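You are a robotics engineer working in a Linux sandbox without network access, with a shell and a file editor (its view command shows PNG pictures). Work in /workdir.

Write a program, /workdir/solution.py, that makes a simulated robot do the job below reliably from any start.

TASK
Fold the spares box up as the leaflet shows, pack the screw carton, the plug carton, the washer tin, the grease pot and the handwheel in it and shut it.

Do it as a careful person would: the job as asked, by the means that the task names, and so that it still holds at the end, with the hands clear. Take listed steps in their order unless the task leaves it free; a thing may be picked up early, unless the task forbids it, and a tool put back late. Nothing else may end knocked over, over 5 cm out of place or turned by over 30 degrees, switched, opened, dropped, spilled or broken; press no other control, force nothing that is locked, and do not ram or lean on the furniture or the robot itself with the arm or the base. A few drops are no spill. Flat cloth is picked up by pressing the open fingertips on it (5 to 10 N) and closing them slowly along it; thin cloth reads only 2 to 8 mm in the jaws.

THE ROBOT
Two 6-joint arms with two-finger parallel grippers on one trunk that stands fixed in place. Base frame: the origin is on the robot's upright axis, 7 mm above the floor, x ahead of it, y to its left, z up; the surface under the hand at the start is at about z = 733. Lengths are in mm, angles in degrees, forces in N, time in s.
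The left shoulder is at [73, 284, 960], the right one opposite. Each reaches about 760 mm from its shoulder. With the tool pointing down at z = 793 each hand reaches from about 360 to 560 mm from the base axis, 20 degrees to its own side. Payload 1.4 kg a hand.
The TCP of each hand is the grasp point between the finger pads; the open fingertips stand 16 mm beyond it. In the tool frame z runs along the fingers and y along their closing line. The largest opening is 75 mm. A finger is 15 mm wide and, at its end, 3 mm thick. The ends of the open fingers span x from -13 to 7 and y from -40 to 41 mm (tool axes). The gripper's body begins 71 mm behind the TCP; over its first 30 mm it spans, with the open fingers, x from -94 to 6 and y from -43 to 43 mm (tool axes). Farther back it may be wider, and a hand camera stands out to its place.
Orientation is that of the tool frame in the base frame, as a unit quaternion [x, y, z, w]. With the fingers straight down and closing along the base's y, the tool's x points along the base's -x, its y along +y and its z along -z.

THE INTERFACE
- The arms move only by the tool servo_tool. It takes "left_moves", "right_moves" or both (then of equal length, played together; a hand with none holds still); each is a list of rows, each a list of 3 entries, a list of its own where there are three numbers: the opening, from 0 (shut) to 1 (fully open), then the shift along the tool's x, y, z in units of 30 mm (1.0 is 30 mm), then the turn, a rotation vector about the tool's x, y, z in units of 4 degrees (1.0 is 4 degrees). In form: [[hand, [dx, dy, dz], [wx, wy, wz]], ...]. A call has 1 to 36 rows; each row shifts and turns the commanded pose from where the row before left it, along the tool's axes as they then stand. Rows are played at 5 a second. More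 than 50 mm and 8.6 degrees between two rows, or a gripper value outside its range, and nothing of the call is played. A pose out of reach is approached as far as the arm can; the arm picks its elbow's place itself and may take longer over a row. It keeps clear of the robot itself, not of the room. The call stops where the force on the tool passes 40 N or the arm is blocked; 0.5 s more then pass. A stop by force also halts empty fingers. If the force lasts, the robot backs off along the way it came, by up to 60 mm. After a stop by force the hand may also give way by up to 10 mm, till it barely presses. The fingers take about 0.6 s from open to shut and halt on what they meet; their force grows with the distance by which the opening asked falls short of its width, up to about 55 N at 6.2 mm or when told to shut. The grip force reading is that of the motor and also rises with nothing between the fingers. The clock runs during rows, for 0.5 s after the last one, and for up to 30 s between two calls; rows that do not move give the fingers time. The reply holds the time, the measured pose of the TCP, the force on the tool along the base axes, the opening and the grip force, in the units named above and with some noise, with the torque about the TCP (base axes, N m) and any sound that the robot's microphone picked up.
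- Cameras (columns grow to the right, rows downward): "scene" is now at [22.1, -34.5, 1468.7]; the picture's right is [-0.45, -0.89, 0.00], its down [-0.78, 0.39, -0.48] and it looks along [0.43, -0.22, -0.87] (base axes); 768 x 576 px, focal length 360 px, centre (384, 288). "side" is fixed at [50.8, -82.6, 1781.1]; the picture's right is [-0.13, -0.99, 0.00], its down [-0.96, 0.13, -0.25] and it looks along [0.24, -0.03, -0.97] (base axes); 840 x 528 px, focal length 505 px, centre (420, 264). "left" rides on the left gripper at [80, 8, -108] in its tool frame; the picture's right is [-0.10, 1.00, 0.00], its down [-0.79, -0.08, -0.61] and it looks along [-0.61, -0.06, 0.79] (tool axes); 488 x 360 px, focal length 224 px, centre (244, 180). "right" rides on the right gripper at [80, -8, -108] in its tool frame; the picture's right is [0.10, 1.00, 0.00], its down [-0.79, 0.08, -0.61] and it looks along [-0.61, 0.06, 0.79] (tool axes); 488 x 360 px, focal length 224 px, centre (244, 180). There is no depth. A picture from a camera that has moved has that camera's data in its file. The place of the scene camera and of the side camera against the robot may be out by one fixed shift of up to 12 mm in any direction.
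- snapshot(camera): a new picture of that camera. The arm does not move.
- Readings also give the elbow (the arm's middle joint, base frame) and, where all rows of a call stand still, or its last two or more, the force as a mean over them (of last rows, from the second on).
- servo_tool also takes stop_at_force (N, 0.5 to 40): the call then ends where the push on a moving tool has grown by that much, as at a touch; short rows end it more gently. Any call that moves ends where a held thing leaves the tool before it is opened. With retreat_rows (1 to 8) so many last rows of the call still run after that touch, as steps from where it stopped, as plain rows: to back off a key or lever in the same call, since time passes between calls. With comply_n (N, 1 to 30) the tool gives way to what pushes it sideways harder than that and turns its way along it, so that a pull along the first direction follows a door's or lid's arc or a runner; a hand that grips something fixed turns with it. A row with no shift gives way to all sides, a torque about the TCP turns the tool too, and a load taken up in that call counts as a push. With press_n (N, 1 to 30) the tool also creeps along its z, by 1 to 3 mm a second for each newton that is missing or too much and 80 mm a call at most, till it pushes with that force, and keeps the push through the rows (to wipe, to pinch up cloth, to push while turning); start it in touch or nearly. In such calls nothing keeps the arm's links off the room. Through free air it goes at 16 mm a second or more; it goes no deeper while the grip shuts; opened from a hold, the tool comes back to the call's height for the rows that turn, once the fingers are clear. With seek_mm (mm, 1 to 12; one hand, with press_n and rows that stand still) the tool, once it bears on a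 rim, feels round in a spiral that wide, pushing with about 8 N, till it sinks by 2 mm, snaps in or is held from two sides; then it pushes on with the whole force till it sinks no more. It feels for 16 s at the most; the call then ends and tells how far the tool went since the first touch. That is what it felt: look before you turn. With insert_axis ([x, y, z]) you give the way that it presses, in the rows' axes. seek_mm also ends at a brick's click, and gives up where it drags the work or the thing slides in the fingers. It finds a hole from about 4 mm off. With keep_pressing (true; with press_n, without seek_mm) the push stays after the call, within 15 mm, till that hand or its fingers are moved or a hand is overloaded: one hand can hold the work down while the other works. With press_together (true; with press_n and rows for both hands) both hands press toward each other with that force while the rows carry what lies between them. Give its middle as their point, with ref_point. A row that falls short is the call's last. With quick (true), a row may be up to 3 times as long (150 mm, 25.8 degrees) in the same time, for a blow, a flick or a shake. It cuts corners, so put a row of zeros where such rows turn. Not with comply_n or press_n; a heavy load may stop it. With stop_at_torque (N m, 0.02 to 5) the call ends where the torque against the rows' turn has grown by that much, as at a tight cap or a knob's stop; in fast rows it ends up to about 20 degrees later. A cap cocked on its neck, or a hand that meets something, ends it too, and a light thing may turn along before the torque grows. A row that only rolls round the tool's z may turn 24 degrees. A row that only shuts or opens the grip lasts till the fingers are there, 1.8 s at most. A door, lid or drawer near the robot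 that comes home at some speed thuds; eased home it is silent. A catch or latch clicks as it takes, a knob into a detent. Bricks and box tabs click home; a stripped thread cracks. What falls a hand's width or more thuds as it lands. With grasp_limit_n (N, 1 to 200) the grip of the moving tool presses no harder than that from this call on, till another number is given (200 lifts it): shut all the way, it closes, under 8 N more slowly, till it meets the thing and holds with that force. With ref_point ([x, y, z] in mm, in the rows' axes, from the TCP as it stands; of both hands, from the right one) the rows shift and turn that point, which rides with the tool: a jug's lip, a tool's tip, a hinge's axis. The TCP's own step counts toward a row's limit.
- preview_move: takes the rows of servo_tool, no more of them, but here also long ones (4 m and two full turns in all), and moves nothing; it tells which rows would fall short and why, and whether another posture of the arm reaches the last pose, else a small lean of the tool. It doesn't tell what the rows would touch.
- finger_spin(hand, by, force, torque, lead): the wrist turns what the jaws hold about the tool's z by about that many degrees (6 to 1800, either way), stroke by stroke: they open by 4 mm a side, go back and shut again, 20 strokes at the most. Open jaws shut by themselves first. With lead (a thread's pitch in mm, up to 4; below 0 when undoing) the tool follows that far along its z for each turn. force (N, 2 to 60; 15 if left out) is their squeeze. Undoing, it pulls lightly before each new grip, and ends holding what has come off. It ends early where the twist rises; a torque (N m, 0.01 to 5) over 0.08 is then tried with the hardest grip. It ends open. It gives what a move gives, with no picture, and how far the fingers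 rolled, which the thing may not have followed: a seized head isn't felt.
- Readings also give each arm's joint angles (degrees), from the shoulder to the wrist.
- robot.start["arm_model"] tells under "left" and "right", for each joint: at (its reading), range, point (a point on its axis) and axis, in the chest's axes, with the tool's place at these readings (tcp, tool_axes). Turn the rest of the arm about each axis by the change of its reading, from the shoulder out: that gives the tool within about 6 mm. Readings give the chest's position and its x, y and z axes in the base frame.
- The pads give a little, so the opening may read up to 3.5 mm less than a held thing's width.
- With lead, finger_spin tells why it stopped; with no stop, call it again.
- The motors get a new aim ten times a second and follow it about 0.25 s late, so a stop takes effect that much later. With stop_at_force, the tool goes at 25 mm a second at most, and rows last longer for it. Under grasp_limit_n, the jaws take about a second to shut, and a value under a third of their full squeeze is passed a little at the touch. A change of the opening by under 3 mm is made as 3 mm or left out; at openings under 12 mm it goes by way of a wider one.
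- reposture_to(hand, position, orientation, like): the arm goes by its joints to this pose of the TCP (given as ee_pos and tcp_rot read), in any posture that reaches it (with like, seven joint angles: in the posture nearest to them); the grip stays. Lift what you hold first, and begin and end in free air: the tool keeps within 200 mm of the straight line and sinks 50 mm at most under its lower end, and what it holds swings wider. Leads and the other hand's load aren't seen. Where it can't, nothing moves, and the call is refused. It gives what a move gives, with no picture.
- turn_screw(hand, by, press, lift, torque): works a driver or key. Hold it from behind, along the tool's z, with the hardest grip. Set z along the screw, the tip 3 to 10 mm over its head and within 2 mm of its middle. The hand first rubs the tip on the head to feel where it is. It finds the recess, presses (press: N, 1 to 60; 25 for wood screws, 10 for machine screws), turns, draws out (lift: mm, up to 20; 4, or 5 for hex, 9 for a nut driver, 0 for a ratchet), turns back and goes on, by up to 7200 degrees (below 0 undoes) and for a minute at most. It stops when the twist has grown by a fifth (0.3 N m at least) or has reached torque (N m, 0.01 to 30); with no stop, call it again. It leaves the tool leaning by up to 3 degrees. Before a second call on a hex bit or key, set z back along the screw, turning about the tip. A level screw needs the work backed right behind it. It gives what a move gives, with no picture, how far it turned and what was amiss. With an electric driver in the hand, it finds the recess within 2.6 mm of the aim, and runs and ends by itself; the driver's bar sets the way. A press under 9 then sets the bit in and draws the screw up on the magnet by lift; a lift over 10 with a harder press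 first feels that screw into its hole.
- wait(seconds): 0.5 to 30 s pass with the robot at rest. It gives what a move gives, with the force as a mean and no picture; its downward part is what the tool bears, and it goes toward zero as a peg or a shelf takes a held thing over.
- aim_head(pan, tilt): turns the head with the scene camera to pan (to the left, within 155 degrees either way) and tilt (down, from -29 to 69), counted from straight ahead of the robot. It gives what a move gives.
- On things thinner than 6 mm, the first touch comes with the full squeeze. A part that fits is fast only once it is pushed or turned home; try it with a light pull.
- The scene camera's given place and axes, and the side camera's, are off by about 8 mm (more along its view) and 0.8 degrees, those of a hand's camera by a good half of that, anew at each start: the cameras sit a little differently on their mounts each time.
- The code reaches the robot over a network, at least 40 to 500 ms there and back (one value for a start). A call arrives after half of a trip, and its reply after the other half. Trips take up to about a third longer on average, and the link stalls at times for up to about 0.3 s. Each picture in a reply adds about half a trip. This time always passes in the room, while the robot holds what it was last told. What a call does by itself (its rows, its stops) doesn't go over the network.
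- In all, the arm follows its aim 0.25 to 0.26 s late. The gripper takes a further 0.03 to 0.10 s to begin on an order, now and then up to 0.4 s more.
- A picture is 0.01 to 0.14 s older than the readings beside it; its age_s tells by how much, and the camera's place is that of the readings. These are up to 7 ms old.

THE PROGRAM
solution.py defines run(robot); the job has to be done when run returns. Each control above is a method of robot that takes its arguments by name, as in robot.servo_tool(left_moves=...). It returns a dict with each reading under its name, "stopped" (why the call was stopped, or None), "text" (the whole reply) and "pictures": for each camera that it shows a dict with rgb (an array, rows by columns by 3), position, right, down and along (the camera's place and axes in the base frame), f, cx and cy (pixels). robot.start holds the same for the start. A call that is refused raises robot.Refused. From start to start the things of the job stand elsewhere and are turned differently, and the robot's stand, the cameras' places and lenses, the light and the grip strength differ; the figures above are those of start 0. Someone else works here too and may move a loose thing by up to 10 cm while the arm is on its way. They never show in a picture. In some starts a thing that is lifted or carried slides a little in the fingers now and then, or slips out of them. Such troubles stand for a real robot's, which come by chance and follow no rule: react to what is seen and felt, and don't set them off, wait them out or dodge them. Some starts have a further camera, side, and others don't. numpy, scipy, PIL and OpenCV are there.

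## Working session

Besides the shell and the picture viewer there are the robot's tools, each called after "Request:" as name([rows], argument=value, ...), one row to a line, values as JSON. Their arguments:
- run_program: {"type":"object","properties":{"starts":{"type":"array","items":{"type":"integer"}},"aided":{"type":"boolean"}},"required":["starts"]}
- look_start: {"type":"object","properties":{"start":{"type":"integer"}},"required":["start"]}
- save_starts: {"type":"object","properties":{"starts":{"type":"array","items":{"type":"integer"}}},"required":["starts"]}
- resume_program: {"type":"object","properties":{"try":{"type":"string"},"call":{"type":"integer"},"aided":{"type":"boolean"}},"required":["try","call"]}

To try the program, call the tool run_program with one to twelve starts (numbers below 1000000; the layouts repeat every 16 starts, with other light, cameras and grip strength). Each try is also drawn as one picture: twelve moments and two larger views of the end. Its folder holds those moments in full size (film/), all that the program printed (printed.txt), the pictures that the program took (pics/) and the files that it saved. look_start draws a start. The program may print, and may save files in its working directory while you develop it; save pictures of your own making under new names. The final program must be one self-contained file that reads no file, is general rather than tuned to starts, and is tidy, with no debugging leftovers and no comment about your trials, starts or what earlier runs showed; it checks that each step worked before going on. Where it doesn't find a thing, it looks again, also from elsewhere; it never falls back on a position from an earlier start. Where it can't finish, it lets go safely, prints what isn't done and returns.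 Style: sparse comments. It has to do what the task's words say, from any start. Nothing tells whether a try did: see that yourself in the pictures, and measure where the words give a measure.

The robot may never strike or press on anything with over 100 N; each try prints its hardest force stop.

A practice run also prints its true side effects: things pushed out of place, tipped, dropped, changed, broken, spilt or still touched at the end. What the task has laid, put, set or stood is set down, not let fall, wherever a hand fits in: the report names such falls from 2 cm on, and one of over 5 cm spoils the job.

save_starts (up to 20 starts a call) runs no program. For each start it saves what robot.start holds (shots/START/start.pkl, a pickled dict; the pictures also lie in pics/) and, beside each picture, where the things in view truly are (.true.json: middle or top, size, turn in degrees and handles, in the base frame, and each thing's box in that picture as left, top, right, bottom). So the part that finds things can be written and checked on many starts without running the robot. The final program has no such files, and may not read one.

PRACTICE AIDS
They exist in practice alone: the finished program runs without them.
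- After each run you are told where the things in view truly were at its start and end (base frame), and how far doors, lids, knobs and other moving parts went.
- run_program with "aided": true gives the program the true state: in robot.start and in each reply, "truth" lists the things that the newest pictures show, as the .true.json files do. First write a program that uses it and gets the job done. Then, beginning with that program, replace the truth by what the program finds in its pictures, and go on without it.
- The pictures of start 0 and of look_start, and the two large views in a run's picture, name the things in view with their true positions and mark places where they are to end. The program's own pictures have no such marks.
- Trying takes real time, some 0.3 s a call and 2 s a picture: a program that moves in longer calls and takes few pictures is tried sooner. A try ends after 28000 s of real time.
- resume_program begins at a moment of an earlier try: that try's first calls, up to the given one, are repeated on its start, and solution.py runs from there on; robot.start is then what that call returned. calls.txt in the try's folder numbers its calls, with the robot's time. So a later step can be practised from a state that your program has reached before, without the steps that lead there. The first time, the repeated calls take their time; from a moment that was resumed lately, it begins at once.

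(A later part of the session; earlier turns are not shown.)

Request:
run_program(starts=[90,93,94,95,96,97,98,101,102,103,104,105])

```text
start 90: the program ran to its end; ended at 2397 s after 1131 calls; force stops 0; side effects: none; picture: runs/163_start90/film.png
truly, at the start (base frame, mm): spares box middle [298.0, 169.0, 733.0], turned 45.0 degrees; screw carton middle [661.0, -117.0, 743.0], turned 13.0 degrees; spares box inside top [297.0, 170.0, 735.0], turned 45.0 degrees; plug carton middle [618.0, 126.0, 743.0], turned -63.0 degrees; washer tin middle [535.0, -16.0, 742.0], turned 118.0 degrees; grease pot middle [585.0, -165.0, 744.0], turned -120.0 degrees; handwheel middle [470.0, -129.0, 744.0], turned 168.0 degrees; spares box front wall middle [381.0, 87.0, 733.0], turned to -0.0 degrees (shut 90.0, open 0.0); spares box left side middle [209.0, 79.0, 733.0], turned to 0.0 degrees (shut 90.0, open 0.0); spares box wall top middle [400.0, 67.0, 733.0], turned to -0.0 degrees (shut 90.0, open 0.0); spares box left front ear middle [293.0, -4.0, 733.0], turned to -0.0 degrees (shut 90.0, open 0.0); spares box inner wall middle [420.0, 48.0, 733.0], turned to 0.0 degrees (shut 90.0, open 0.0); leaflet middle [403.0, 371.0, 879.0], turned -44.0 degrees; spares box right side middle [386.0, 258.0, 733.0], turned to 0.0 degrees (shut 90.0, open 0.0); spares box back wall middle [215.0, 250.0, 733.0], turned to -0.0 degrees (shut 90.0, open 0.0); spares box right front ear middle [470.0, 176.0, 733.0], turned to -0.0 degrees (shut 90.0, open 0.0)
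truly, at the end (base frame, mm): spares box middle [445.0, -148.0, 733.0], turned 38.0 degrees; screw carton middle [428.0, -197.0, 746.0], turned 39.0 degrees; spares box inside top [444.0, -147.0, 735.0], turned 38.0 degrees; plug carton middle [493.0, -145.0, 746.0], turned -104.0 degrees; washer tin middle [407.0, -103.0, 745.0], turned -167.0 degrees; grease pot middle [460.0, -82.0, 747.0], turned -80.0 degrees; handwheel middle [373.0, -149.0, 747.0], turned -122.0 degrees; leaflet middle [404.0, 372.0, 879.0], turned -44.0 degrees; spares box left side middle [365.0, -211.0, 758.0], turned to 89.9 degrees (shut 90.0, open 0.0); spares box left lid wing middle [367.0, -204.0, 760.0], turned to 93.0 degrees (shut 90.0, open 0.0); spares box left front ear middle [443.0, -262.0, 758.0], turned to 89.6 degrees (shut 90.0, open 0.0); spares box left back ear middle [332.0, -125.0, 758.0], turned to 89.4 degrees (shut 90.0, open 0.0); spares box lid middle [440.0, -143.0, 779.0], turned to 94.6 degrees (shut 90.0, open 0.0); spares box wall top middle [500.0, -217.0, 783.0], turned to 80.4 degrees (shut 90.0, open 0.0); spares box inner wall middle [497.0, -214.0, 759.0], turned to 98.6 degrees (shut 90.0, open 0.0); spares box front wall middle [502.0, -220.0, 758.0], turned to 89.5 degrees (shut 90.0, open 0.0)
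truly, parts that move: spares box front wall turns from 90 (shut) to 0 (open) degrees: -0 at the start, -2.9 to 90.6 on the way, 89.5 at the end; spares box left side turns from 90 (shut) to 0 (open) degrees: 0 at the start, 0 to 150.1 on the way, 89.9 at the end; spares box wall top turns from 90 (shut) to 0 (open) degrees: -0 at the start, -0.1 to 98.4 on the way, 80.4 at the end; spares box left front ear turns from 90 (shut) to 0 (open) degrees: -0 at the start, -38.1 to 158.3 on the way, 89.6 at the end; spares box inner wall turns from 90 (shut) to 0 (open) degrees: 0 at the start, 0 to 109.1 on the way, 98.6 at the end; spares box right side turns from 90 (shut) to 0 (open) degrees: 0 at the start, 0 to 148.1 on the way, 89.7 at the end; spares box back wall turns from 90 (shut) to 0 (open) degrees: -0 at the start, -0.3 to 90.5 on the way, 87.6 at the end; spares box right front ear turns from 90 (shut) to 0 (open) degrees: -0 at the start, -32.3 to 153.6 on the way, 89.6 at the end
The box is folded, packed and shut.

start 93: the program ran to its end; ended at 2865 s after 1341 calls; force stops 1, the hardest at 40 N; side effects: none; picture: runs/163_start93/film.png
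truly, at the start (base frame, mm): spares box middle [295.0, 156.0, 739.0], turned 55.0 degrees; screw carton middle [515.0, -45.0, 748.0], turned 13.0 degrees; spares box inside top [294.0, 157.0, 740.0], turned 55.0 degrees; plug carton middle [574.0, -115.0, 748.0], turned -70.0 degrees; washer tin middle [636.0, 107.0, 747.0], turned 145.0 degrees; grease pot middle [684.0, -69.0, 749.0], turned 9.0 degrees; handwheel middle [581.0, 59.0, 749.0], turned -107.0 degrees; leaflet middle [391.0, 367.0, 885.0], turned -39.0 degrees; spares box right side middle [367.0, 259.0, 739.0], turned to 0.0 degrees (shut 90.0, open 0.0); spares box right front ear middle [464.0, 192.0, 739.0], turned to -0.0 degrees (shut 90.0, open 0.0); spares box right back ear middle [272.0, 325.0, 739.0], turned to 0.0 degrees (shut 90.0, open 0.0); spares box front wall middle [391.0, 89.0, 739.0], turned to -0.0 degrees (shut 90.0, open 0.0); spares box wall top middle [414.0, 74.0, 739.0], turned to -0.0 degrees (shut 90.0, open 0.0); spares box back wall middle [200.0, 222.0, 739.0], turned to -0.0 degrees (shut 90.0, open 0.0); spares box inner wall middle [436.0, 58.0, 739.0], turned to 0.0 degrees (shut 90.0, open 0.0); spares box left front ear middle [320.0, -15.0, 739.0], turned to -0.0 degrees (shut 90.0, open 0.0)
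truly, at the end (base frame, mm): leaflet middle [391.0, 366.0, 885.0], turned -39.0 degrees; spares box left side middle [448.0, -158.0, 763.0], turned to 89.6 degrees (shut 90.0, open 0.0); spares box left lid wing middle [448.0, -150.0, 765.0], turned to 94.6 degrees (shut 90.0, open 0.0); spares box left back ear middle [388.0, -88.0, 763.0], turned to 89.7 degrees (shut 90.0, open 0.0); spares box lid middle [496.0, -68.0, 784.0], turned to 94.6 degrees (shut 90.0, open 0.0); spares box back wall middle [424.0, -23.0, 763.0], turned to 87.6 degrees (shut 90.0, open 0.0); spares box right back ear middle [466.0, 38.0, 763.0], turned to 89.4 degrees (shut 90.0, open 0.0); spares box wall top middle [577.0, -119.0, 788.0], turned to 80.7 degrees (shut 90.0, open 0.0); spares box inner wall middle [574.0, -117.0, 765.0], turned to 98.3 degrees (shut 90.0, open 0.0); spares box front wall middle [580.0, -121.0, 763.0], turned to 89.5 degrees (shut 90.0, open 0.0)
truly, parts that move: spares box right side turns from 90 (shut) to 0 (open) degrees: 0 at the start, 0 to 160.4 on the way, 90 at the end; spares box right front ear turns from 90 (shut) to 0 (open) degrees: -0 at the start, -76.2 to 154 on the way, 89.6 at the end; spares box right back ear turns from 90 (shut) to 0 (open) degrees: 0 at the start, -76.1 to 161.7 on the way, 89.4 at the end; spares box front wall turns from 90 (shut) to 0 (open) degrees: -0 at the start, -1.7 to 90.6 on the way, 89.5 at the end; spares box wall top turns from 90 (shut) to 0 (open) degrees: -0 at the start, -0.2 to 98.3 on the way, 80.7 at the end; spares box back wall turns from 90 (shut) to 0 (open) degrees: -0 at the start, -0.1 to 90.5 on the way, 87.6 at the end; spares box inner wall turns from 90 (shut) to 0 (open) degrees: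 0 at the start, 0 to 108 on the way, 98.3 at the end; spares box left front ear turns from 90 (shut) to 0 (open) degrees: -0 at the start, -41.7 to 157.4 on the way, 89.9 at the end
The left side is not folded yet: the finger slipped off the card
The left side is not folded yet: an arm has met something
The left back ear is not folded yet: the plug carton could not be moved
The inner wall is not folded yet: the box has moved
The inner wall is not folded yet: the hands cannot get at the box
The inner wall is not folded yet: the box has moved
The inner wall is not folded yet: the hands cannot get at the box
The lid flap is not folded yet: an arm fell short
The lid flap is not folded yet: the finger slipped off the card
The box is folded, packed and shut.

start 94: the program ran to its end; ended at 2212 s after 1058 calls; force stops 1, the hardest at 40 N; side effects: none; picture: runs/163_start94/film.png
truly, at the start (base frame, mm): spares box middle [344.0, 95.0, 743.0], turned 30.0 degrees; screw carton middle [582.0, -260.0, 752.0], turned -131.0 degrees; spares box inside top [344.0, 96.0, 744.0], turned 30.0 degrees; plug carton middle [658.0, 85.0, 752.0], turned 91.0 degrees; washer tin middle [559.0, -89.0, 751.0], turned 14.0 degrees; grease pot middle [501.0, -149.0, 753.0], turned -111.0 degrees; handwheel middle [724.0, -136.0, 753.0], turned 79.0 degrees; spares box left side middle [235.0, 32.0, 743.0], turned to 0.0 degrees (shut 90.0, open 0.0); spares box left back ear middle [178.0, 133.0, 743.0], turned to 0.0 degrees (shut 90.0, open 0.0); spares box back wall middle [287.0, 196.0, 743.0], turned to -0.0 degrees (shut 90.0, open 0.0); door middle [136.0, -778.0, 1000.0], turned to 0.0 degrees (shut 0.0, open 100.0); spares box left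 front ear middle [293.0, -70.0, 743.0], turned to -0.0 degrees (shut 90.0, open 0.0); spares box front wall middle [402.0, -6.0, 743.0], turned to -0.0 degrees (shut 90.0, open 0.0); spares box left lid wing middle [130.0, 238.0, 743.0], turned to 0.0 degrees (shut 90.0, open 0.0); spares box wall top middle [416.0, -31.0, 743.0], turned to -0.0 degrees (shut 90.0, open 0.0); spares box lid middle [232.0, 292.0, 743.0], turned to 0.0 degrees (shut 90.0, open 0.0)
truly, at the end (base frame, mm): spares box middle [443.0, -145.0, 743.0], turned 40.0 degrees; screw carton middle [426.0, -195.0, 755.0], turned -139.0 degrees; spares box inside top [442.0, -144.0, 744.0], turned 40.0 degrees; plug carton middle [488.0, -140.0, 755.0], turned 71.0 degrees; washer tin middle [455.0, -84.0, 754.0], turned 85.0 degrees; grease pot middle [402.0, -102.0, 757.0], turned -162.0 degrees; handwheel middle [372.0, -144.0, 756.0], turned 85.0 degrees; spares box left side middle [365.0, -210.0, 768.0], turned to 90.4 degrees (shut 90.0, open 0.0); spares box left lid wing middle [366.0, -204.0, 769.0], turned to 90.8 degrees (shut 90.0, open 0.0); leaflet middle [494.0, 332.0, 889.0], turned -50.0 degrees; spares box left front ear middle [444.0, -259.0, 767.0], turned to 89.6 degrees (shut 90.0, open 0.0); spares box left back ear middle [329.0, -125.0, 767.0], turned to 89.5 degrees (shut 90.0, open 0.0); spares box lid middle [438.0, -140.0, 789.0], turned to 94.6 degrees (shut 90.0, open 0.0); spares box wall top middle [500.0, -213.0, 793.0], turned to 79.5 degrees (shut 90.0, open 0.0); spares box inner wall middle [497.0, -210.0, 769.0], turned to 99.6 degrees (shut 90.0, open 0.0); spares box lid flap middle [494.0, -207.0, 765.0], turned to 85.2 degrees (shut 90.0, open 0.0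)
truly, parts that move: spares box left side turns from 90 (shut) to 0 (open) degrees: 0 at the start, 0 to 160.3 on the way, 90.4 at the end; spares box left back ear turns from 90 (shut) to 0 (open) degrees: 0 at the start, -75.9 to 156.9 on the way, 89.5 at the end; spares box back wall turns from 90 (shut) to 0 (open) degrees: -0 at the start, -0.6 to 90.5 on the way, 87.6 at the end; door turns from 0 (shut) to 100 (open) degrees: 0 at the start, 0 to 0 on the way, 0 at the end; spares box left front ear turns from 90 (shut) to 0 (open) degrees: -0 at the start, -75.8 to 155.5 on the way, 89.6 at the end; spares box front wall turns from 90 (shut) to 0 (open) degrees: -0 at the start, -2 to 90.6 on the way, 89.5 at the end; spares box left lid wing turns from 90 (shut) to 0 (open) degrees: 0 at the start, 0 to 169.8 on the way, 90.8 at the end; spares box wall top turns from 90 (shut) to 0 (open) degrees: -0 at the start, -0.2 to 98.6 on the way, 79.5 at the end
The inner wall is not folded yet: an arm has met something
The box is folded, packed and shut.

start 95: the program ran to its end; ended at 2667 s after 1241 calls; force stops 0; side effects: none; picture: runs/163_start95/film.png
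truly, at the start (base frame, mm): spares box middle [304.0, 93.0, 736.0], turned 39.0 degrees; screw carton middle [739.0, -176.0, 745.0], turned -156.0 degrees; spares box inside top [303.0, 94.0, 737.0], turned 39.0 degrees; plug carton middle [561.0, 37.0, 745.0], turned -11.0 degrees; washer tin middle [501.0, -118.0, 744.0], turned 3.0 degrees; grease pot middle [644.0, -110.0, 746.0], turned 25.0 degrees; handwheel middle [655.0, 70.0, 746.0], turned 119.0 degrees; spares box right side middle [401.0, 173.0, 736.0], turned to 0.0 degrees (shut 90.0, open 0.0); spares box back wall middle [230.0, 183.0, 736.0], turned to -0.0 degrees (shut 90.0, open 0.0); spares box left front ear middle [281.0, -78.0, 736.0], turned to -0.0 degrees (shut 90.0, open 0.0); spares box front wall middle [377.0, 3.0, 736.0], turned to -0.0 degrees (shut 90.0, open 0.0); spares box inner wall middle [412.0, -40.0, 736.0], turned to 0.0 degrees (shut 90.0, open 0.0); spares box right back ear middle [328.0, 262.0, 736.0], turned to 0.0 degrees (shut 90.0, open 0.0); spares box left side middle [206.0, 13.0, 736.0], turned to 0.0 degrees (shut 90.0, open 0.0); leaflet middle [479.0, 305.0, 881.0], turned -45.0 degrees; spares box wall top middle [395.0, -19.0, 736.0], turned to -0.0 degrees (shut 90.0, open 0.0)
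truly, at the end (base frame, mm): spares box middle [484.0, -108.0, 736.0], turned 41.0 degrees; screw carton middle [474.0, -160.0, 748.0], turned -171.0 degrees; spares box inside top [483.0, -106.0, 737.0], turned 41.0 degrees; plug carton middle [535.0, -107.0, 748.0], turned 11.0 degrees; washer tin middle [452.0, -72.0, 747.0], turned 28.0 degrees; grease pot middle [504.0, -38.0, 749.0], turned 65.0 degrees; handwheel middle [418.0, -112.0, 749.0], turned -175.0 degrees; leaflet middle [479.0, 305.0, 881.0], turned -45.0 degrees; spares box left side middle [407.0, -175.0, 760.0], turned to 89.6 degrees (shut 90.0, open 0.0); spares box left lid wing middle [409.0, -167.0, 762.0], turned to 93.3 degrees (shut 90.0, open 0.0); spares box left back ear middle [370.0, -90.0, 760.0], turned to 89.6 degrees (shut 90.0, open 0.0); spares box left front ear middle [488.0, -222.0, 760.0], turned to 89.6 degrees (shut 90.0, open 0.0); spares box lid middle [479.0, -102.0, 781.0], turned to 94.6 degrees (shut 90.0, open 0.0); spares box wall top middle [542.0, -174.0, 785.0], turned to 80.5 degrees (shut 90.0, open 0.0); spares box inner wall middle [540.0, -171.0, 762.0], turned to 98.5 degrees (shut 90.0, open 0.0); spares box lid flap middle [537.0, -168.0, 758.0], turned to 85.2 degrees (shut 90.0, open 0.0)
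truly, parts that move: spares box right side turns from 90 (shut) to 0 (open) degrees: 0 at the start, 0 to 147.8 on the way, 90 at the end; spares box back wall turns from 90 (shut) to 0 (open) degrees: -0 at the start, -0.1 to 90.5 on the way, 87.6 at the end; spares box left front ear turns from 90 (shut) to 0 (open) degrees: -0 at the start, -60.4 to 157.4 on the way, 89.6 at the end; spares box front wall turns from 90 (shut) to 0 (open) degrees: -0 at the start, -5.3 to 90.6 on the way, 89.5 at the end; spares box inner wall turns from 90 (shut) to 0 (open) degrees: 0 at the start, 0 to 109.7 on the way, 98.5 at the end; spares box right back ear turns from 90 (shut) to 0 (open) degrees: 0 at the start, -31.1 to 157.5 on the way, 89.4 at the end; spares box left side turns from 90 (shut) to 0 (open) degrees: 0 at the start, 0 to 156.2 on the way, 89.6 at the end; spares box wall top turns from 90 (shut) to 0 (open) degrees: -0 at the start, -0.2 to 98.5 on the way, 80.5 at the end
The right front ear is not folded yet: the finger slipped off the card
The right lid wing is not folded yet: the finger slipped off the card
The right lid wing is not folded yet: the finger slipped off the card
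The box is folded, packed and shut.

start 96: the program ran to its end; ended at 2289 s after 1089 calls; force stops 0; side effects: none; picture: runs/163_start96/film.png
truly, at the start (base frame, mm): spares box middle [368.0, -37.0, 732.0], turned -4.0 degrees; screw carton middle [322.0, -375.0, 741.0], turned 122.0 degrees; spares box inside top [368.0, -36.0, 733.0], turned -4.0 degrees; plug carton middle [238.0, -275.0, 741.0], turned -54.0 degrees; washer tin middle [456.0, -385.0, 740.0], turned 40.0 degrees; grease pot middle [239.0, -363.0, 742.0], turned 86.0 degrees; handwheel middle [570.0, -415.0, 742.0], turned -75.0 degrees; spares box left side middle [242.0, -28.0, 732.0], turned to 0.0 degrees (shut 90.0, open 0.0); spares box left back ear middle [251.0, 88.0, 732.0], turned to 0.0 degrees (shut 90.0, open 0.0); spares box left front ear middle [233.0, -145.0, 732.0], turned to -0.0 degrees (shut 90.0, open 0.0); spares box back wall middle [377.0, 79.0, 732.0], turned to -0.0 degrees (shut 90.0, open 0.0); spares box front wall middle [359.0, -153.0, 732.0], turned to -0.0 degrees (shut 90.0, open 0.0); spares box wall top middle [357.0, -181.0, 732.0], turned to -0.0 degrees (shut 90.0, open 0.0); spares box inner wall middle [355.0, -208.0, 732.0], turned to 0.0 degrees (shut 90.0, open 0.0); spares box right side middle [494.0, -47.0, 732.0], turned to 0.0 degrees (shut 90.0, open 0.0); spares box left lid wing middle [269.0, 201.0, 732.0], turned to 0.0 degrees (shut 90.0, open 0.0)
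truly, at the end (base frame, mm): spares box middle [335.0, -182.0, 732.0], turned 9.0 degrees; screw carton middle [383.0, -193.0, 744.0], turned 164.0 degrees; spares box inside top [335.0, -181.0, 733.0], turned 9.0 degrees; plug carton middle [297.0, -209.0, 744.0], turned 40.0 degrees; washer tin middle [322.0, -118.0, 743.0], turned 108.0 degrees; grease pot middle [272.0, -150.0, 745.0], turned 3.0 degrees; handwheel middle [386.0, -116.0, 745.0], turned -29.0 degrees; spares box left front ear middle [277.0, -281.0, 757.0], turned to 89.6 degrees (shut 90.0, open 0.0); spares box wall top middle [348.0, -270.0, 782.0], turned to 79.7 degrees (shut 90.0, open 0.0); spares box inner wall middle [348.0, -266.0, 758.0], turned to 99.3 degrees (shut 90.0, open 0.0); spares box front wall middle [349.0, -273.0, 757.0], turned to 89.5 degrees (shut 90.0, open 0.0); spares box left side middle [235.0, -198.0, 757.0], turned to 89.7 degrees (shut 90.0, open 0.0); spares box lid flap middle [347.0, -262.0, 754.0], turned to 85.1 degrees (shut 90.0, open 0.0); spares box left lid wing middle [239.0, -192.0, 758.0], turned to 92.4 degrees (shut 90.0, open 0.0); spares box lid middle [334.0, -175.0, 778.0], turned to 94.6 degrees (shut 90.0, open 0.0); spares box right front ear middle [420.0, -259.0, 756.0], turned to 89.6 degrees (shut 90.0, open 0.0)
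truly, parts that move: spares box left side turns from 90 (shut) to 0 (open) degrees: 0 at the start, 0 to 158.5 on the way, 89.7 at the end; spares box left back ear turns from 90 (shut) to 0 (open) degrees: 0 at the start, -65.6 to 159.1 on the way, 89.4 at the end; spares box left front ear turns from 90 (shut) to 0 (open) degrees: -0 at the start, -70.5 to 158.8 on the way, 89.6 at the end; spares box back wall turns from 90 (shut) to 0 (open) degrees: -0 at the start, -0.4 to 90.5 on the way, 87.6 at the end; spares box front wall turns from 90 (shut) to 0 (open) degrees: -0 at the start, -2.1 to 90.6 on the way, 89.5 at the end; spares box wall top turns from 90 (shut) to 0 (open) degrees: -0 at the start, -0 to 98.5 on the way, 79.7 at the end; spares box inner wall turns from 90 (shut) to 0 (open) degrees: 0 at the start, 0 to 108.2 on the way, 99.3 at the end; spares box right side turns from 90 (shut) to 0 (open) degrees: 0 at the start, 0 to 144.2 on the way, 90.8 at the end
The left side is not folded yet: the finger slipped off the card
The box is folded, packed and shut.

start 97: the program ran to its end; ended at 2668 s after 1165 calls; force stops 0; side effects: none; picture: runs/163_start97/film.png
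truly, at the start (base frame, mm): spares box middle [330.0, 161.0, 745.0], turned 40.0 degrees; screw carton middle [421.0, -96.0, 754.0], turned -42.0 degrees; spares box inside top [329.0, 163.0, 746.0], turned 40.0 degrees; plug carton middle [535.0, -1.0, 754.0], turned 167.0 degrees; washer tin middle [616.0, 30.0, 753.0], turned 161.0 degrees; grease pot middle [578.0, -118.0, 755.0], turned -61.0 degrees; handwheel middle [712.0, -34.0, 755.0], turned -94.0 degrees; spares box left side middle [233.0, 81.0, 745.0], turned to 0.0 degrees (shut 90.0, open 0.0); spares box front wall middle [404.0, 72.0, 745.0], turned to -0.0 degrees (shut 90.0, open 0.0); spares box left front ear middle [308.0, -10.0, 745.0], turned to -0.0 degrees (shut 90.0, open 0.0); spares box wall top middle [422.0, 51.0, 745.0], turned to -0.0 degrees (shut 90.0, open 0.0); spares box back wall middle [255.0, 251.0, 745.0], turned to -0.0 degrees (shut 90.0, open 0.0); spares box left back ear middle [159.0, 170.0, 745.0], turned to 0.0 degrees (shut 90.0, open 0.0); spares box inner wall middle [439.0, 29.0, 745.0], turned to 0.0 degrees (shut 90.0, open 0.0); spares box right side middle [427.0, 242.0, 745.0], turned to 0.0 degrees (shut 90.0, open 0.0); spares box right front ear middle [502.0, 152.0, 745.0], turned to -0.0 degrees (shut 90.0, open 0.0)
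truly, at the end (base frame, mm): spares box middle [436.0, -28.0, 745.0], turned 42.0 degrees; screw carton middle [422.0, -78.0, 757.0], turned -79.0 degrees; spares box inside top [435.0, -27.0, 746.0], turned 42.0 degrees; plug carton middle [482.0, -21.0, 757.0], turned -167.0 degrees; washer tin middle [448.0, 40.0, 756.0], turned -127.0 degrees; grease pot middle [395.0, 14.0, 758.0], turned 12.0 degrees; handwheel middle [370.0, -28.0, 758.0], turned 6.0 degrees; leaflet middle [451.0, 390.0, 890.0], turned -50.0 degrees; spares box left side middle [360.0, -95.0, 769.0], turned to 89.6 degrees (shut 90.0, open 0.0); spares box left lid wing middle [361.0, -88.0, 771.0], turned to 92.0 degrees (shut 90.0, open 0.0); spares box left front ear middle [441.0, -142.0, 769.0], turned to 89.6 degrees (shut 90.0, open 0.0); spares box right back ear middle [433.0, 87.0, 769.0], turned to 89.4 degrees (shut 90.0, open 0.0); spares box back wall middle [375.0, 41.0, 769.0], turned to 87.6 degrees (shut 90.0, open 0.0); spares box left back ear middle [322.0, -11.0, 769.0], turned to 89.7 degrees (shut 90.0, open 0.0); spares box wall top middle [495.0, -94.0, 794.0], turned to 79.9 degrees (shut 90.0, open 0.0); spares box inner wall middle [492.0, -91.0, 771.0], turned to 99.1 degrees (shut 90.0, open 0.0)
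truly, parts that move: spares box left side turns from 90 (shut) to 0 (open) degrees: 0 at the start, 0 to 151.4 on the way, 89.6 at the end; spares box front wall turns from 90 (shut) to 0 (open) degrees: -0 at the start, -0 to 90.6 on the way, 89.5 at the end; spares box left front ear turns from 90 (shut) to 0 (open) degrees: -0 at the start, -45.3 to 155.2 on the way, 89.6 at the end; spares box wall top turns from 90 (shut) to 0 (open) degrees: -0 at the start, -0.1 to 98.4 on the way, 79.9 at the end; spares box back wall turns from 90 (shut) to 0 (open) degrees: -0 at the start, -0.3 to 90.5 on the way, 87.6 at the end; spares box left back ear turns from 90 (shut) to 0 (open) degrees: 0 at the start, -45.2 to 156 on the way, 89.7 at the end; spares box inner wall turns from 90 (shut) to 0 (open) degrees: 0 at the start, 0 to 111.3 on the way, 99.1 at the end; spares box right side turns from 90 (shut) to 0 (open) degrees: 0 at the start, 0 to 159.9 on the way, 90 at the end
The left back ear is not folded yet: the finger slipped off the card
The right lid wing is not folded yet: the finger slipped off the card
The right lid wing is not folded yet: the finger slipped off the card
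The box is folded, packed and shut.

start 98: the program ran to its end; ended at 2387 s after 1211 calls; force stops 0; side effects: none; picture: runs/163_start98/film.png
truly, at the start (base frame, mm): spares box middle [375.0, 175.0, 749.0], turned 39.0 degrees; screw carton middle [400.0, -128.0, 759.0], turned -59.0 degrees; spares box inside top [374.0, 177.0, 751.0], turned 39.0 degrees; plug carton middle [415.0, -243.0, 759.0], turned -9.0 degrees; washer tin middle [536.0, -205.0, 758.0], turned -29.0 degrees; grease pot middle [314.0, -75.0, 760.0], turned 80.0 degrees; handwheel middle [556.0, -113.0, 760.0], turned 84.0 degrees; spares box left side middle [278.0, 95.0, 749.0], turned to 0.0 degrees (shut 90.0, open 0.0); spares box left front ear middle [352.0, 4.0, 749.0], turned to -0.0 degrees (shut 90.0, open 0.0); spares box front wall middle [449.0, 85.0, 749.0], turned to -0.0 degrees (shut 90.0, open 0.0); spares box left back ear middle [204.0, 185.0, 749.0], turned to 0.0 degrees (shut 90.0, open 0.0); spares box wall top middle [467.0, 64.0, 749.0], turned to -0.0 degrees (shut 90.0, open 0.0); spares box inner wall middle [484.0, 42.0, 749.0], turned to -0.0 degrees (shut 90.0, open 0.0); spares box back wall middle [302.0, 265.0, 749.0], turned to -0.0 degrees (shut 90.0, open 0.0); spares box right side middle [473.0, 255.0, 749.0], turned to 0.0 degrees (shut 90.0, open 0.0); spares box right front ear middle [547.0, 164.0, 749.0], turned to -0.0 degrees (shut 90.0, open 0.0)
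truly, at the end (base frame, mm): spares box middle [495.0, -94.0, 749.0], turned 39.0 degrees; screw carton middle [479.0, -138.0, 762.0], turned 67.0 degrees; spares box inside top [494.0, -93.0, 751.0], turned 39.0 degrees; plug carton middle [540.0, -92.0, 762.0], turned 10.0 degrees; washer tin middle [514.0, -31.0, 761.0], turned 12.0 degrees; grease pot middle [451.0, -50.0, 763.0], turned 147.0 degrees; handwheel middle [427.0, -94.0, 763.0], turned -64.0 degrees; spares box left side middle [416.0, -158.0, 774.0], turned to 89.6 degrees (shut 90.0, open 0.0); spares box left lid wing middle [418.0, -150.0, 776.0], turned to 93.1 degrees (shut 90.0, open 0.0); spares box left back ear middle [382.0, -71.0, 774.0], turned to 89.5 degrees (shut 90.0, open 0.0); spares box lid middle [491.0, -88.0, 795.0], turned to 94.6 degrees (shut 90.0, open 0.0); spares box wall top middle [551.0, -163.0, 799.0], turned to 79.6 degrees (shut 90.0, open 0.0); spares box inner wall middle [549.0, -160.0, 776.0], turned to 99.4 degrees (shut 90.0, open 0.0); spares box lid flap middle [546.0, -156.0, 772.0], turned to 85.2 degrees (shut 90.0, open 0.0); spares box front wall middle [553.0, -165.0, 774.0], turned to 89.5 degrees (shut 90.0, open 0.0); spares box back wall middle [437.0, -22.0, 774.0], turned to 87.6 degrees (shut 90.0, open 0.0)
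truly, parts that move: spares box left side turns from 90 (shut) to 0 (open) degrees: 0 at the start, 0 to 159.9 on the way, 89.6 at the end; spares box left front ear turns from 90 (shut) to 0 (open) degrees: -0 at the start, -74 to 154.3 on the way, 89.6 at the end; spares box front wall turns from 90 (shut) to 0 (open) degrees: -0 at the start, -4.2 to 90.6 on the way, 89.5 at the end; spares box left back ear turns from 90 (shut) to 0 (open) degrees: 0 at the start, -74 to 161.6 on the way, 89.5 at the end; spares box wall top turns from 90 (shut) to 0 (open) degrees: -0 at the start, -0.2 to 98.6 on the way, 79.6 at the end; spares box inner wall turns from 90 (shut) to 0 (open) degrees: -0 at the start, -0 to 109.9 on the way, 99.4 at the end; spares box back wall turns from 90 (shut) to 0 (open) degrees: -0 at the start, -0.5 to 90.5 on the way, 87.6 at the end; spares box right side turns from 90 (shut) to 0 (open) degrees: 0 at the start, 0 to 159.5 on the way, 90.1 at the end
The right front ear is not folded yet: the finger slipped off the card
The left lid wing is not folded yet: the finger slipped off the card
The box is folded, packed and shut.

start 101: the program ran to its end; ended at 2437 s after 1075 calls; force stops 0; side effects: none; picture: runs/163_start101/film.png
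truly, at the start (base frame, mm): spares box middle [350.0, 201.0, 740.0], turned 80.0 degrees; screw carton middle [690.0, -38.0, 749.0], turned 133.0 degrees; spares box inside top [348.0, 201.0, 741.0], turned 80.0 degrees; plug carton middle [627.0, -151.0, 749.0], turned -113.0 degrees; washer tin middle [636.0, 151.0, 748.0], turned 66.0 degrees; grease pot middle [564.0, -89.0, 750.0], turned 107.0 degrees; handwheel middle [475.0, -52.0, 750.0], turned 88.0 degrees; spares box back wall middle [236.0, 221.0, 740.0], turned to -0.0 degrees (shut 90.0, open 0.0); spares box front wall middle [464.0, 181.0, 740.0], turned to -0.0 degrees (shut 90.0, open 0.0); spares box right side middle [372.0, 325.0, 740.0], turned to 0.0 degrees (shut 90.0, open 0.0); spares box left side middle [328.0, 77.0, 740.0], turned to 0.0 degrees (shut 90.0, open 0.0); spares box wall top middle [492.0, 176.0, 740.0], turned to -0.0 degrees (shut 90.0, open 0.0); spares box right back ear middle [258.0, 345.0, 740.0], turned to 0.0 degrees (shut 90.0, open 0.0); spares box left back ear middle [214.0, 97.0, 740.0], turned to 0.0 degrees (shut 90.0, open 0.0); leaflet middle [520.0, 396.0, 886.0], turned -45.0 degrees; spares box right front ear middle [488.0, 304.0, 740.0], turned to -0.0 degrees (shut 90.0, open 0.0)
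truly, at the end (base frame, mm): spares box middle [380.0, 94.0, 740.0], turned 16.0 degrees; screw carton middle [690.0, -38.0, 749.0], turned 133.0 degrees; spares box inside top [380.0, 96.0, 741.0], turned 16.0 degrees; plug carton middle [627.0, -151.0, 749.0], turned -113.0 degrees; washer tin middle [636.0, 151.0, 748.0], turned 66.0 degrees; grease pot middle [564.0, -89.0, 750.0], turned 107.0 degrees; handwheel middle [548.0, -153.0, 750.0], turned 95.0 degrees; spares box left lid wing middle [204.0, 283.0, 740.0], turned to 0.0 degrees (shut 90.0, open 0.0); spares box lid middle [316.0, 312.0, 740.0], turned to -0.0 degrees (shut 90.0, open 0.0); spares box lid flap middle [286.0, 414.0, 740.0], turned to 0.0 degrees (shut 90.0, open 0.0); spares box left back ear middle [284.0, 158.0, 764.0], turned to 89.4 degrees (shut 90.0, open 0.0); spares box back wall middle [348.0, 206.0, 740.0], turned to -0.0 degrees (shut 90.0, open 0.0); spares box right lid wing middle [427.0, 348.0, 740.0], turned to 0.3 degrees (shut 90.0, open 0.0); spares box right back ear middle [428.0, 200.0, 766.0], turned to 90.9 degrees (shut 90.0, open 0.0); leaflet middle [524.0, 400.0, 886.0], turned -45.0 degrees; spares box left side middle [283.0, 66.0, 764.0], turned to 89.8 degrees (shut 90.0, open 0.0)
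truly, parts that move: spares box back wall turns from 90 (shut) to 0 (open) degrees: -0 at the start, -0.7 to 0.7 on the way, -0 at the end; spares box front wall turns from 90 (shut) to 0 (open) degrees: -0 at the start, -0.3 to 91.3 on the way, 52.6 at the end; spares box right side turns from 90 (shut) to 0 (open) degrees: 0 at the start, 0 to 148.3 on the way, 85.8 at the end; spares box left side turns from 90 (shut) to 0 (open) degrees: 0 at the start, 0 to 160.1 on the way, 89.8 at the end; spares box wall top turns from 90 (shut) to 0 (open) degrees: -0 at the start, -0.1 to 75.9 on the way, 42.1 at the end; spares box right back ear turns from 90 (shut) to 0 (open) degrees: 0 at the start, -33.3 to 159.5 on the way, 90.9 at the end; spares box left back ear turns from 90 (shut) to 0 (open) degrees: 0 at the start, -75.3 to 157.9 on the way, 89.4 at the end; spares box right front ear turns from 90 (shut) to 0 (open) degrees: -0 at the start, -33.3 to 140.4 on the way, 90 at the end
The left front ear is not folded yet: the finger slipped off the card
The inner wall is not folded yet: something is in the fingers' way
The inner wall is not folded yet: something is in the fingers' way
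The inner wall is not folded yet: something is in the fingers' way
The inner wall is not folded yet: something is in the fingers' way
The inner wall is not folded yet: something is in the fingers' way
The inner wall is not folded yet: something is in the fingers' way
Stopped: the inner wall could not be folded. Still to do: lock the front wall; check the back ears; pack the spares; fold the lid flap; fold the right lid wing; fold the left lid wing; crease the lid; raise the back wall; shut the lid

start 102: the program ran to its end; ended at 2361 s after 1053 calls; force stops 0; side effects: none; picture: runs/163_start102/film.png
truly, at the start (base frame, mm): spares box middle [335.0, 76.0, 738.0], turned 51.0 degrees; screw carton middle [470.0, -177.0, 747.0], turned 123.0 degrees; spares box inside top [333.0, 77.0, 739.0], turned 51.0 degrees; plug carton middle [526.0, -247.0, 747.0], turned 160.0 degrees; washer tin middle [609.0, -49.0, 746.0], turned 41.0 degrees; grease pot middle [671.0, -262.0, 748.0], turned 34.0 degrees; handwheel middle [718.0, -99.0, 748.0], turned 64.0 degrees; spares box back wall middle [245.0, 149.0, 738.0], turned to -0.0 degrees (shut 90.0, open 0.0); spares box right side middle [414.0, 174.0, 738.0], turned to 0.0 degrees (shut 90.0, open 0.0); spares box left side middle [255.0, -22.0, 738.0], turned to 0.0 degrees (shut 90.0, open 0.0); spares box front wall middle [425.0, 2.0, 738.0], turned to -0.0 degrees (shut 90.0, open 0.0); spares box right back ear middle [325.0, 246.0, 738.0], turned to 0.0 degrees (shut 90.0, open 0.0); spares box wall top middle [447.0, -15.0, 738.0], turned to -0.0 degrees (shut 90.0, open 0.0); spares box left back ear middle [165.0, 51.0, 738.0], turned to 0.0 degrees (shut 90.0, open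 0.0); leaflet middle [494.0, 293.0, 883.0], turned -45.0 degrees; spares box right front ear middle [505.0, 99.0, 738.0], turned to -0.0 degrees (shut 90.0, open 0.0)
truly, at the end (base frame, mm): spares box middle [473.0, -155.0, 738.0], turned 46.0 degrees; screw carton middle [520.0, -135.0, 750.0], turned -129.0 degrees; spares box inside top [471.0, -153.0, 739.0], turned 46.0 degrees; plug carton middle [464.0, -202.0, 750.0], turned -131.0 degrees; washer tin middle [475.0, -78.0, 749.0], turned 104.0 degrees; grease pot middle [428.0, -112.0, 751.0], turned 83.0 degrees; handwheel middle [403.0, -164.0, 751.0], turned 106.0 degrees; spares box left side middle [403.0, -228.0, 762.0], turned to 89.6 degrees (shut 90.0, open 0.0); spares box left lid wing middle [403.0, -221.0, 764.0], turned to 93.1 degrees (shut 90.0, open 0.0); leaflet middle [494.0, 293.0, 883.0], turned -45.0 degrees; spares box left back ear middle [358.0, -147.0, 762.0], turned to 89.7 degrees (shut 90.0, open 0.0); spares box left front ear middle [487.0, -268.0, 762.0], turned to 89.6 degrees (shut 90.0, open 0.0); spares box lid middle [468.0, -150.0, 783.0], turned to 94.6 degrees (shut 90.0, open 0.0); spares box back wall middle [406.0, -91.0, 762.0], turned to 87.6 degrees (shut 90.0, open 0.0); spares box wall top middle [537.0, -216.0, 787.0], turned to 79.5 degrees (shut 90.0, open 0.0); spares box inner wall middle [534.0, -213.0, 764.0], turned to 99.5 degrees (shut 90.0, open 0.0)
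truly, parts that move: spares box back wall turns from 90 (shut) to 0 (open) degrees: -0 at the start, -0.1 to 90.5 on the way, 87.6 at the end; spares box right side turns from 90 (shut) to 0 (open) degrees: 0 at the start, 0 to 148 on the way, 90.1 at the end; spares box left side turns from 90 (shut) to 0 (open) degrees: 0 at the start, 0 to 150.5 on the way, 89.6 at the end; spares box front wall turns from 90 (shut) to 0 (open) degrees: -0 at the start, -4 to 90.6 on the way, 89.5 at the end; spares box right back ear turns from 90 (shut) to 0 (open) degrees: 0 at the start, -32.3 to 153.9 on the way, 89.4 at the end; spares box wall top turns from 90 (shut) to 0 (open) degrees: -0 at the start, -0.1 to 98.2 on the way, 79.5 at the end; spares box left back ear turns from 90 (shut) to 0 (open) degrees: 0 at the start, -43 to 158.5 on the way, 89.7 at the end; spares box right front ear turns from 90 (shut) to 0 (open) degrees: -0 at the start, -32.3 to 156.8 on the way, 89.6 at the end
The box is folded, packed and shut.

start 103: the program ran to its end; ended at 2533 s after 1268 calls; force stops 1, the hardest at 40 N; side effects: none; picture: runs/163_start103/film.png
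truly, at the start (base frame, mm): spares box middle [331.0, 212.0, 735.0], turned 42.0 degrees; screw carton middle [481.0, -110.0, 744.0], turned 104.0 degrees; spares box inside top [330.0, 214.0, 736.0], turned 42.0 degrees; plug carton middle [554.0, -15.0, 744.0], turned 109.0 degrees; washer tin middle [599.0, 65.0, 743.0], turned 40.0 degrees; grease pot middle [653.0, -22.0, 745.0], turned -37.0 degrees; handwheel middle [611.0, -132.0, 745.0], turned 81.0 degrees; spares box left side middle [238.0, 127.0, 735.0], turned to 0.0 degrees (shut 90.0, open 0.0); spares box left front ear middle [317.0, 41.0, 735.0], turned to -0.0 degrees (shut 90.0, open 0.0); spares box back wall middle [253.0, 298.0, 735.0], turned to -0.0 degrees (shut 90.0, open 0.0); spares box left back ear middle [160.0, 213.0, 735.0], turned to 0.0 degrees (shut 90.0, open 0.0); spares box front wall middle [410.0, 126.0, 735.0], turned to -0.0 degrees (shut 90.0, open 0.0); spares box wall top middle [429.0, 106.0, 735.0], turned to -0.0 degrees (shut 90.0, open 0.0); spares box right side middle [425.0, 297.0, 735.0], turned to 0.0 degrees (shut 90.0, open 0.0); leaflet middle [433.0, 435.0, 881.0], turned -44.0 degrees; spares box inner wall middle [447.0, 86.0, 735.0], turned to 0.0 degrees (shut 90.0, open 0.0)
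truly, at the end (base frame, mm): spares box middle [490.0, -80.0, 735.0], turned 50.0 degrees; screw carton middle [520.0, -66.0, 747.0], turned 21.0 degrees; spares box inside top [489.0, -79.0, 736.0], turned 50.0 degrees; plug carton middle [470.0, -125.0, 747.0], turned 77.0 degrees; washer tin middle [436.0, -39.0, 746.0], turned -1.0 degrees; grease pot middle [482.0, -14.0, 749.0], turned -15.0 degrees; handwheel middle [400.0, -89.0, 748.0], turned 96.0 degrees; leaflet middle [433.0, 435.0, 881.0], turned -44.0 degrees; spares box left side middle [424.0, -158.0, 760.0], turned to 89.6 degrees (shut 90.0, open 0.0); spares box left lid wing middle [424.0, -151.0, 761.0], turned to 89.5 degrees (shut 90.0, open 0.0); spares box left back ear middle [375.0, -79.0, 760.0], turned to 89.6 degrees (shut 90.0, open 0.0); spares box left front ear middle [511.0, -192.0, 760.0], turned to 89.6 degrees (shut 90.0, open 0.0); spares box lid middle [485.0, -75.0, 781.0], turned to 94.6 degrees (shut 90.0, open 0.0); spares box wall top middle [558.0, -137.0, 785.0], turned to 79.6 degrees (shut 90.0, open 0.0); spares box back wall middle [419.0, -20.0, 760.0], turned to 87.6 degrees (shut 90.0, open 0.0); door middle [213.0, -713.0, 992.0], turned to 0.0 degrees (shut 0.0, open 100.0)
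truly, parts that move: spares box left side turns from 90 (shut) to 0 (open) degrees: 0 at the start, 0 to 152.9 on the way, 89.6 at the end; spares box left front ear turns from 90 (shut) to 0 (open) degrees: -0 at the start, -47.4 to 158 on the way, 89.6 at the end; spares box back wall turns from 90 (shut) to 0 (open) degrees: -0 at the start, -0.1 to 90.5 on the way, 87.6 at the end; spares box left back ear turns from 90 (shut) to 0 (open) degrees: 0 at the start, -52.3 to 162 on the way, 89.6 at the end; spares box front wall turns from 90 (shut) to 0 (open) degrees: -0 at the start, -0.6 to 90.6 on the way, 89.5 at the end; spares box wall top turns from 90 (shut) to 0 (open) degrees: -0 at the start, -0.2 to 98.3 on the way, 79.6 at the end; spares box right side turns from 90 (shut) to 0 (open) degrees: 0 at the start, 0 to 150.2 on the way, 91.4 at the end; spares box inner wall turns from 90 (shut) to 0 (open) degrees: 0 at the start, 0 to 111.3 on the way, 99.4 at the end
The left side is not folded yet: the finger slipped off the card
The inner wall is not folded yet: an arm has met something
The box is folded, packed and shut.

start 104: the program ran to its end; ended at 2605 s after 1214 calls; force stops 0; side effects: none; picture: runs/163_start104/film.png
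truly, at the start (base frame, mm): spares box middle [303.0, 182.0, 739.0], turned 49.0 degrees; screw carton middle [479.0, -46.0, 748.0], turned 11.0 degrees; spares box inside top [302.0, 183.0, 740.0], turned 49.0 degrees; plug carton middle [620.0, -161.0, 748.0], turned -17.0 degrees; washer tin middle [543.0, 36.0, 747.0], turned -72.0 degrees; grease pot middle [349.0, -31.0, 749.0], turned 43.0 degrees; handwheel middle [610.0, -18.0, 749.0], turned -154.0 degrees; spares box front wall middle [391.0, 106.0, 739.0], turned to -0.0 degrees (shut 90.0, open 0.0); spares box left side middle [220.0, 87.0, 739.0], turned to 0.0 degrees (shut 90.0, open 0.0); spares box wall top middle [412.0, 88.0, 739.0], turned to -0.0 degrees (shut 90.0, open 0.0); spares box left front ear middle [309.0, 10.0, 739.0], turned to -0.0 degrees (shut 90.0, open 0.0); spares box inner wall middle [433.0, 70.0, 739.0], turned to 0.0 degrees (shut 90.0, open 0.0); spares box back wall middle [215.0, 258.0, 739.0], turned to -0.0 degrees (shut 90.0, open 0.0); spares box right side middle [385.0, 278.0, 739.0], turned to 0.0 degrees (shut 90.0, open 0.0); spares box right front ear middle [474.0, 201.0, 739.0], turned to -0.0 degrees (shut 90.0, open 0.0); leaflet middle [402.0, 391.0, 885.0], turned -40.0 degrees
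truly, at the end (base frame, mm): spares box middle [546.0, -26.0, 739.0], turned 36.0 degrees; screw carton middle [591.0, -26.0, 751.0], turned 6.0 degrees; spares box inside top [545.0, -25.0, 740.0], turned 36.0 degrees; plug carton middle [529.0, -72.0, 751.0], turned 36.0 degrees; washer tin middle [476.0, -29.0, 750.0], turned 22.0 degrees; grease pot middle [510.0, 17.0, 753.0], turned -108.0 degrees; handwheel middle [573.0, 38.0, 752.0], turned -149.0 degrees; leaflet middle [404.0, 393.0, 885.0], turned -39.0 degrees; spares box left side middle [464.0, -85.0, 764.0], turned to 89.6 degrees (shut 90.0, open 0.0); spares box left lid wing middle [465.0, -79.0, 765.0], turned to 89.8 degrees (shut 90.0, open 0.0); spares box left front ear middle [539.0, -140.0, 764.0], turned to 89.6 degrees (shut 90.0, open 0.0); spares box back wall middle [492.0, 49.0, 764.0], turned to 87.6 degrees (shut 90.0, open 0.0); spares box right back ear middle [555.0, 89.0, 763.0], turned to 89.4 degrees (shut 90.0, open 0.0); spares box wall top middle [598.0, -98.0, 789.0], turned to 79.8 degrees (shut 90.0, open 0.0); spares box lid middle [542.0, -20.0, 785.0], turned to 94.6 degrees (shut 90.0, open 0.0); spares box inner wall middle [596.0, -95.0, 765.0], turned to 99.3 degrees (shut 90.0, open 0.0)
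truly, parts that move: spares box front wall turns from 90 (shut) to 0 (open) degrees: -0 at the start, -9.1 to 90.5 on the way, 89.5 at the end; spares box left side turns from 90 (shut) to 0 (open) degrees: 0 at the start, 0 to 149.9 on the way, 89.6 at the end; spares box wall top turns from 90 (shut) to 0 (open) degrees: -0 at the start, -0.1 to 98.4 on the way, 79.8 at the end; spares box left front ear turns from 90 (shut) to 0 (open) degrees: -0 at the start, -39.1 to 152 on the way, 89.6 at the end; spares box inner wall turns from 90 (shut) to 0 (open) degrees: 0 at the start, 0 to 108.4 on the way, 99.3 at the end; spares box back wall turns from 90 (shut) to 0 (open) degrees: -0 at the start, -0.7 to 90.5 on the way, 87.6 at the end; spares box right side turns from 90 (shut) to 0 (open) degrees: 0 at the start, 0 to 160.9 on the way, 90.1 at the end; spares box right front ear turns from 90 (shut) to 0 (open) degrees: -0 at the start, -78.1 to 157.1 on the way, 89.6 at the end
The left side is not folded yet: an arm fell short
The left side is not folded yet: the finger slipped off the card
The left side is not folded yet: the finger slipped off the card
The right front ear is not folded yet: the finger slipped off the card
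The box is folded, packed and shut.

start 105: the program ran to its end; ended at 2538 s after 1170 calls; force stops 0; side effects: none; picture: runs/163_start105/film.png
truly, at the start (base frame, mm): spares box middle [314.0, 112.0, 744.0], turned 56.0 degrees; screw carton middle [476.0, -77.0, 753.0], turned -45.0 degrees; spares box inside top [313.0, 113.0, 745.0], turned 56.0 degrees; plug carton middle [588.0, 38.0, 753.0], turned 115.0 degrees; washer tin middle [436.0, -188.0, 752.0], turned -20.0 degrees; grease pot middle [583.0, -168.0, 754.0], turned 114.0 degrees; handwheel middle [724.0, -55.0, 754.0], turned -165.0 degrees; spares box back wall middle [218.0, 178.0, 744.0], turned to -0.0 degrees (shut 90.0, open 0.0); spares box right side middle [385.0, 216.0, 744.0], turned to 0.0 degrees (shut 90.0, open 0.0); spares box front wall middle [410.0, 46.0, 744.0], turned to -0.0 degrees (shut 90.0, open 0.0); spares box left side middle [243.0, 8.0, 744.0], turned to 0.0 degrees (shut 90.0, open 0.0); leaflet middle [423.0, 349.0, 889.0], turned -44.0 degrees; spares box right back ear middle [290.0, 281.0, 744.0], turned to 0.0 degrees (shut 90.0, open 0.0); spares box left front ear middle [340.0, -58.0, 744.0], turned to -0.0 degrees (shut 90.0, open 0.0); spares box wall top middle [433.0, 30.0, 744.0], turned to -0.0 degrees (shut 90.0, open 0.0); spares box right front ear middle [482.0, 150.0, 744.0], turned to -0.0 degrees (shut 90.0, open 0.0)
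truly, at the end (base frame, mm): leaflet middle [423.0, 349.0, 889.0], turned -44.0 degrees; spares box left side middle [397.0, -150.0, 768.0], turned to 89.6 degrees (shut 90.0, open 0.0); spares box left lid wing middle [399.0, -143.0, 770.0], turned to 93.6 degrees (shut 90.0, open 0.0); spares box wall top middle [530.0, -169.0, 793.0], turned to 79.7 degrees (shut 90.0, open 0.0); spares box lid middle [478.0, -88.0, 789.0], turned to 94.6 degrees (shut 90.0, open 0.0); spares box inner wall middle [528.0, -165.0, 770.0], turned to 99.3 degrees (shut 90.0, open 0.0); spares box front wall middle [532.0, -171.0, 768.0], turned to 89.5 degrees (shut 90.0, open 0.0); spares box back wall middle [431.0, -17.0, 768.0], turned to 87.6 degrees (shut 90.0, open 0.0); spares box right back ear middle [496.0, 20.0, 768.0], turned to 89.4 degrees (shut 90.0, open 0.0)
truly, parts that move: spares box back wall turns from 90 (shut) to 0 (open) degrees: -0 at the start, -0.3 to 90.5 on the way, 87.6 at the end; spares box right side turns from 90 (shut) to 0 (open) degrees: 0 at the start, 0 to 153.6 on the way, 89.9 at the end; spares box front wall turns from 90 (shut) to 0 (open) degrees: -0 at the start, -0.4 to 90.5 on the way, 89.5 at the end; spares box left side turns from 90 (shut) to 0 (open) degrees: 0 at the start, 0 to 151.8 on the way, 89.6 at the end; spares box right back ear turns from 90 (shut) to 0 (open) degrees: 0 at the start, -52.2 to 158.8 on the way, 89.4 at the end; spares box left front ear turns from 90 (shut) to 0 (open) degrees: -0 at the start, -47.9 to 155.3 on the way, 89.6 at the end; spares box wall top turns from 90 (shut) to 0 (open) degrees: -0 at the start, -0.2 to 98.4 on the way, 79.7 at the end; spares box right front ear turns from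 90 (shut) to 0 (open) degrees: -0 at the start, -52.3 to 154.9 on the way, 89.6 at the end
The right side is not folded yet: the finger slipped off the card
The right side is not folded yet: an arm fell short
The box is folded, packed and shut.
```

```bash
cd /workdir/runs; python3 - <<'E'
import cv2,numpy as np,glob
def scenes(s): return sorted(glob.glob(f'/workdir/runs/163_start{s}/pics/*_scene.png'),key=lambda f:int(f.split('/')[-1].split('_')[0]))
ims=[]
for s,k in [(s,-1) for s in (90,93,94,95,96,97,98,102,103,104,105)]+[(93,-14),(105,-14),(101,-1),(101,-20)]:
    im=np.ascontiguousarray(cv2.imread(scenes(s)[k])[130:400,260:580]); cv2.putText(im,f'{s} {k}',(4,18),0,0.6,(0,255,255),2); ims.append(im)
cv2.imwrite('/workdir/v/a.png',np.vstack([np.hstack(ims[i:i+5]) for i in (0,5,10)]))
L=[l.split() for l in open('163_start101/calls.txt')]
out=[];n=0
pics=sorted(glob.glob('163_start101/pics/*.png'),key=lambda f:int(f.split('/')[-1].split('_')[0]))
sn=[l for l in L if l[3]=='snapshot']; pics=dict(zip([l[0] for l in sn],pics[len(pics)-len(sn):]))
for l in L:
    if l[3]=='servo_tool': n+=1
    if l[3]=='snapshot':
        out.append((f'[{n}]' if n>6 else '')+l[0]+pics[l[0]].split('_')[-1][0]); n=0
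print(*out)
E
```

```text
3s 7s 9s 12l 16l 19l 22l 25l 28l 32r 35r 38r 41r 44r 47r 50s 52s 55s 57l 62s 65s 67l 72s 75s 77l 81s 83r [29]114s 116l 118r [17]137s 139l 141r 146s 149l 153r 156s 160s 162r 166s 168l [29]199s 201l 203r [15]220s 222l 224r 230s 233l 237s 239l 243s 245r [15]262s 265l 269r 273s 275l 279s 281r [19]302s 305l 309r 312s 315s 317l 322s 325s 327r 331s 333l [19]354s 357l 361r 364s 367r 370s 378r 382s 384l 389s 392s 394l 398s 400r [19]421s 424l 428r 431s 434s 436l 441s 445s 447r 451s 453l [20]475s 478l 482r 485s 488s 490l 495s 498s 500l 504s 506r [19]527s 530l 534r 538s 540l 544s 546l 551s 553l 557s 559r [47]608s 611l 615r 619s 621l 625s 627l 632s 634l 638s 640r [43]685s 688l 692r 696s 698l 702s 704l 709s 711l 715s 717r [42]761s 764l 768r 772s 774l 778s 780l 785s 787l 791s 793r [39]834s 837l 841r 845s 847l 851s 853l 857s 859l 863s 865r [50]917s 920l 924r 928s 930l 935s 937r 942s 944l 948s 950r [39]991s 994l 998r 1002s 1004l 1008s 1010l 1015s 1017l 1021s 1023r [42]1067s 1070l 1074r
```

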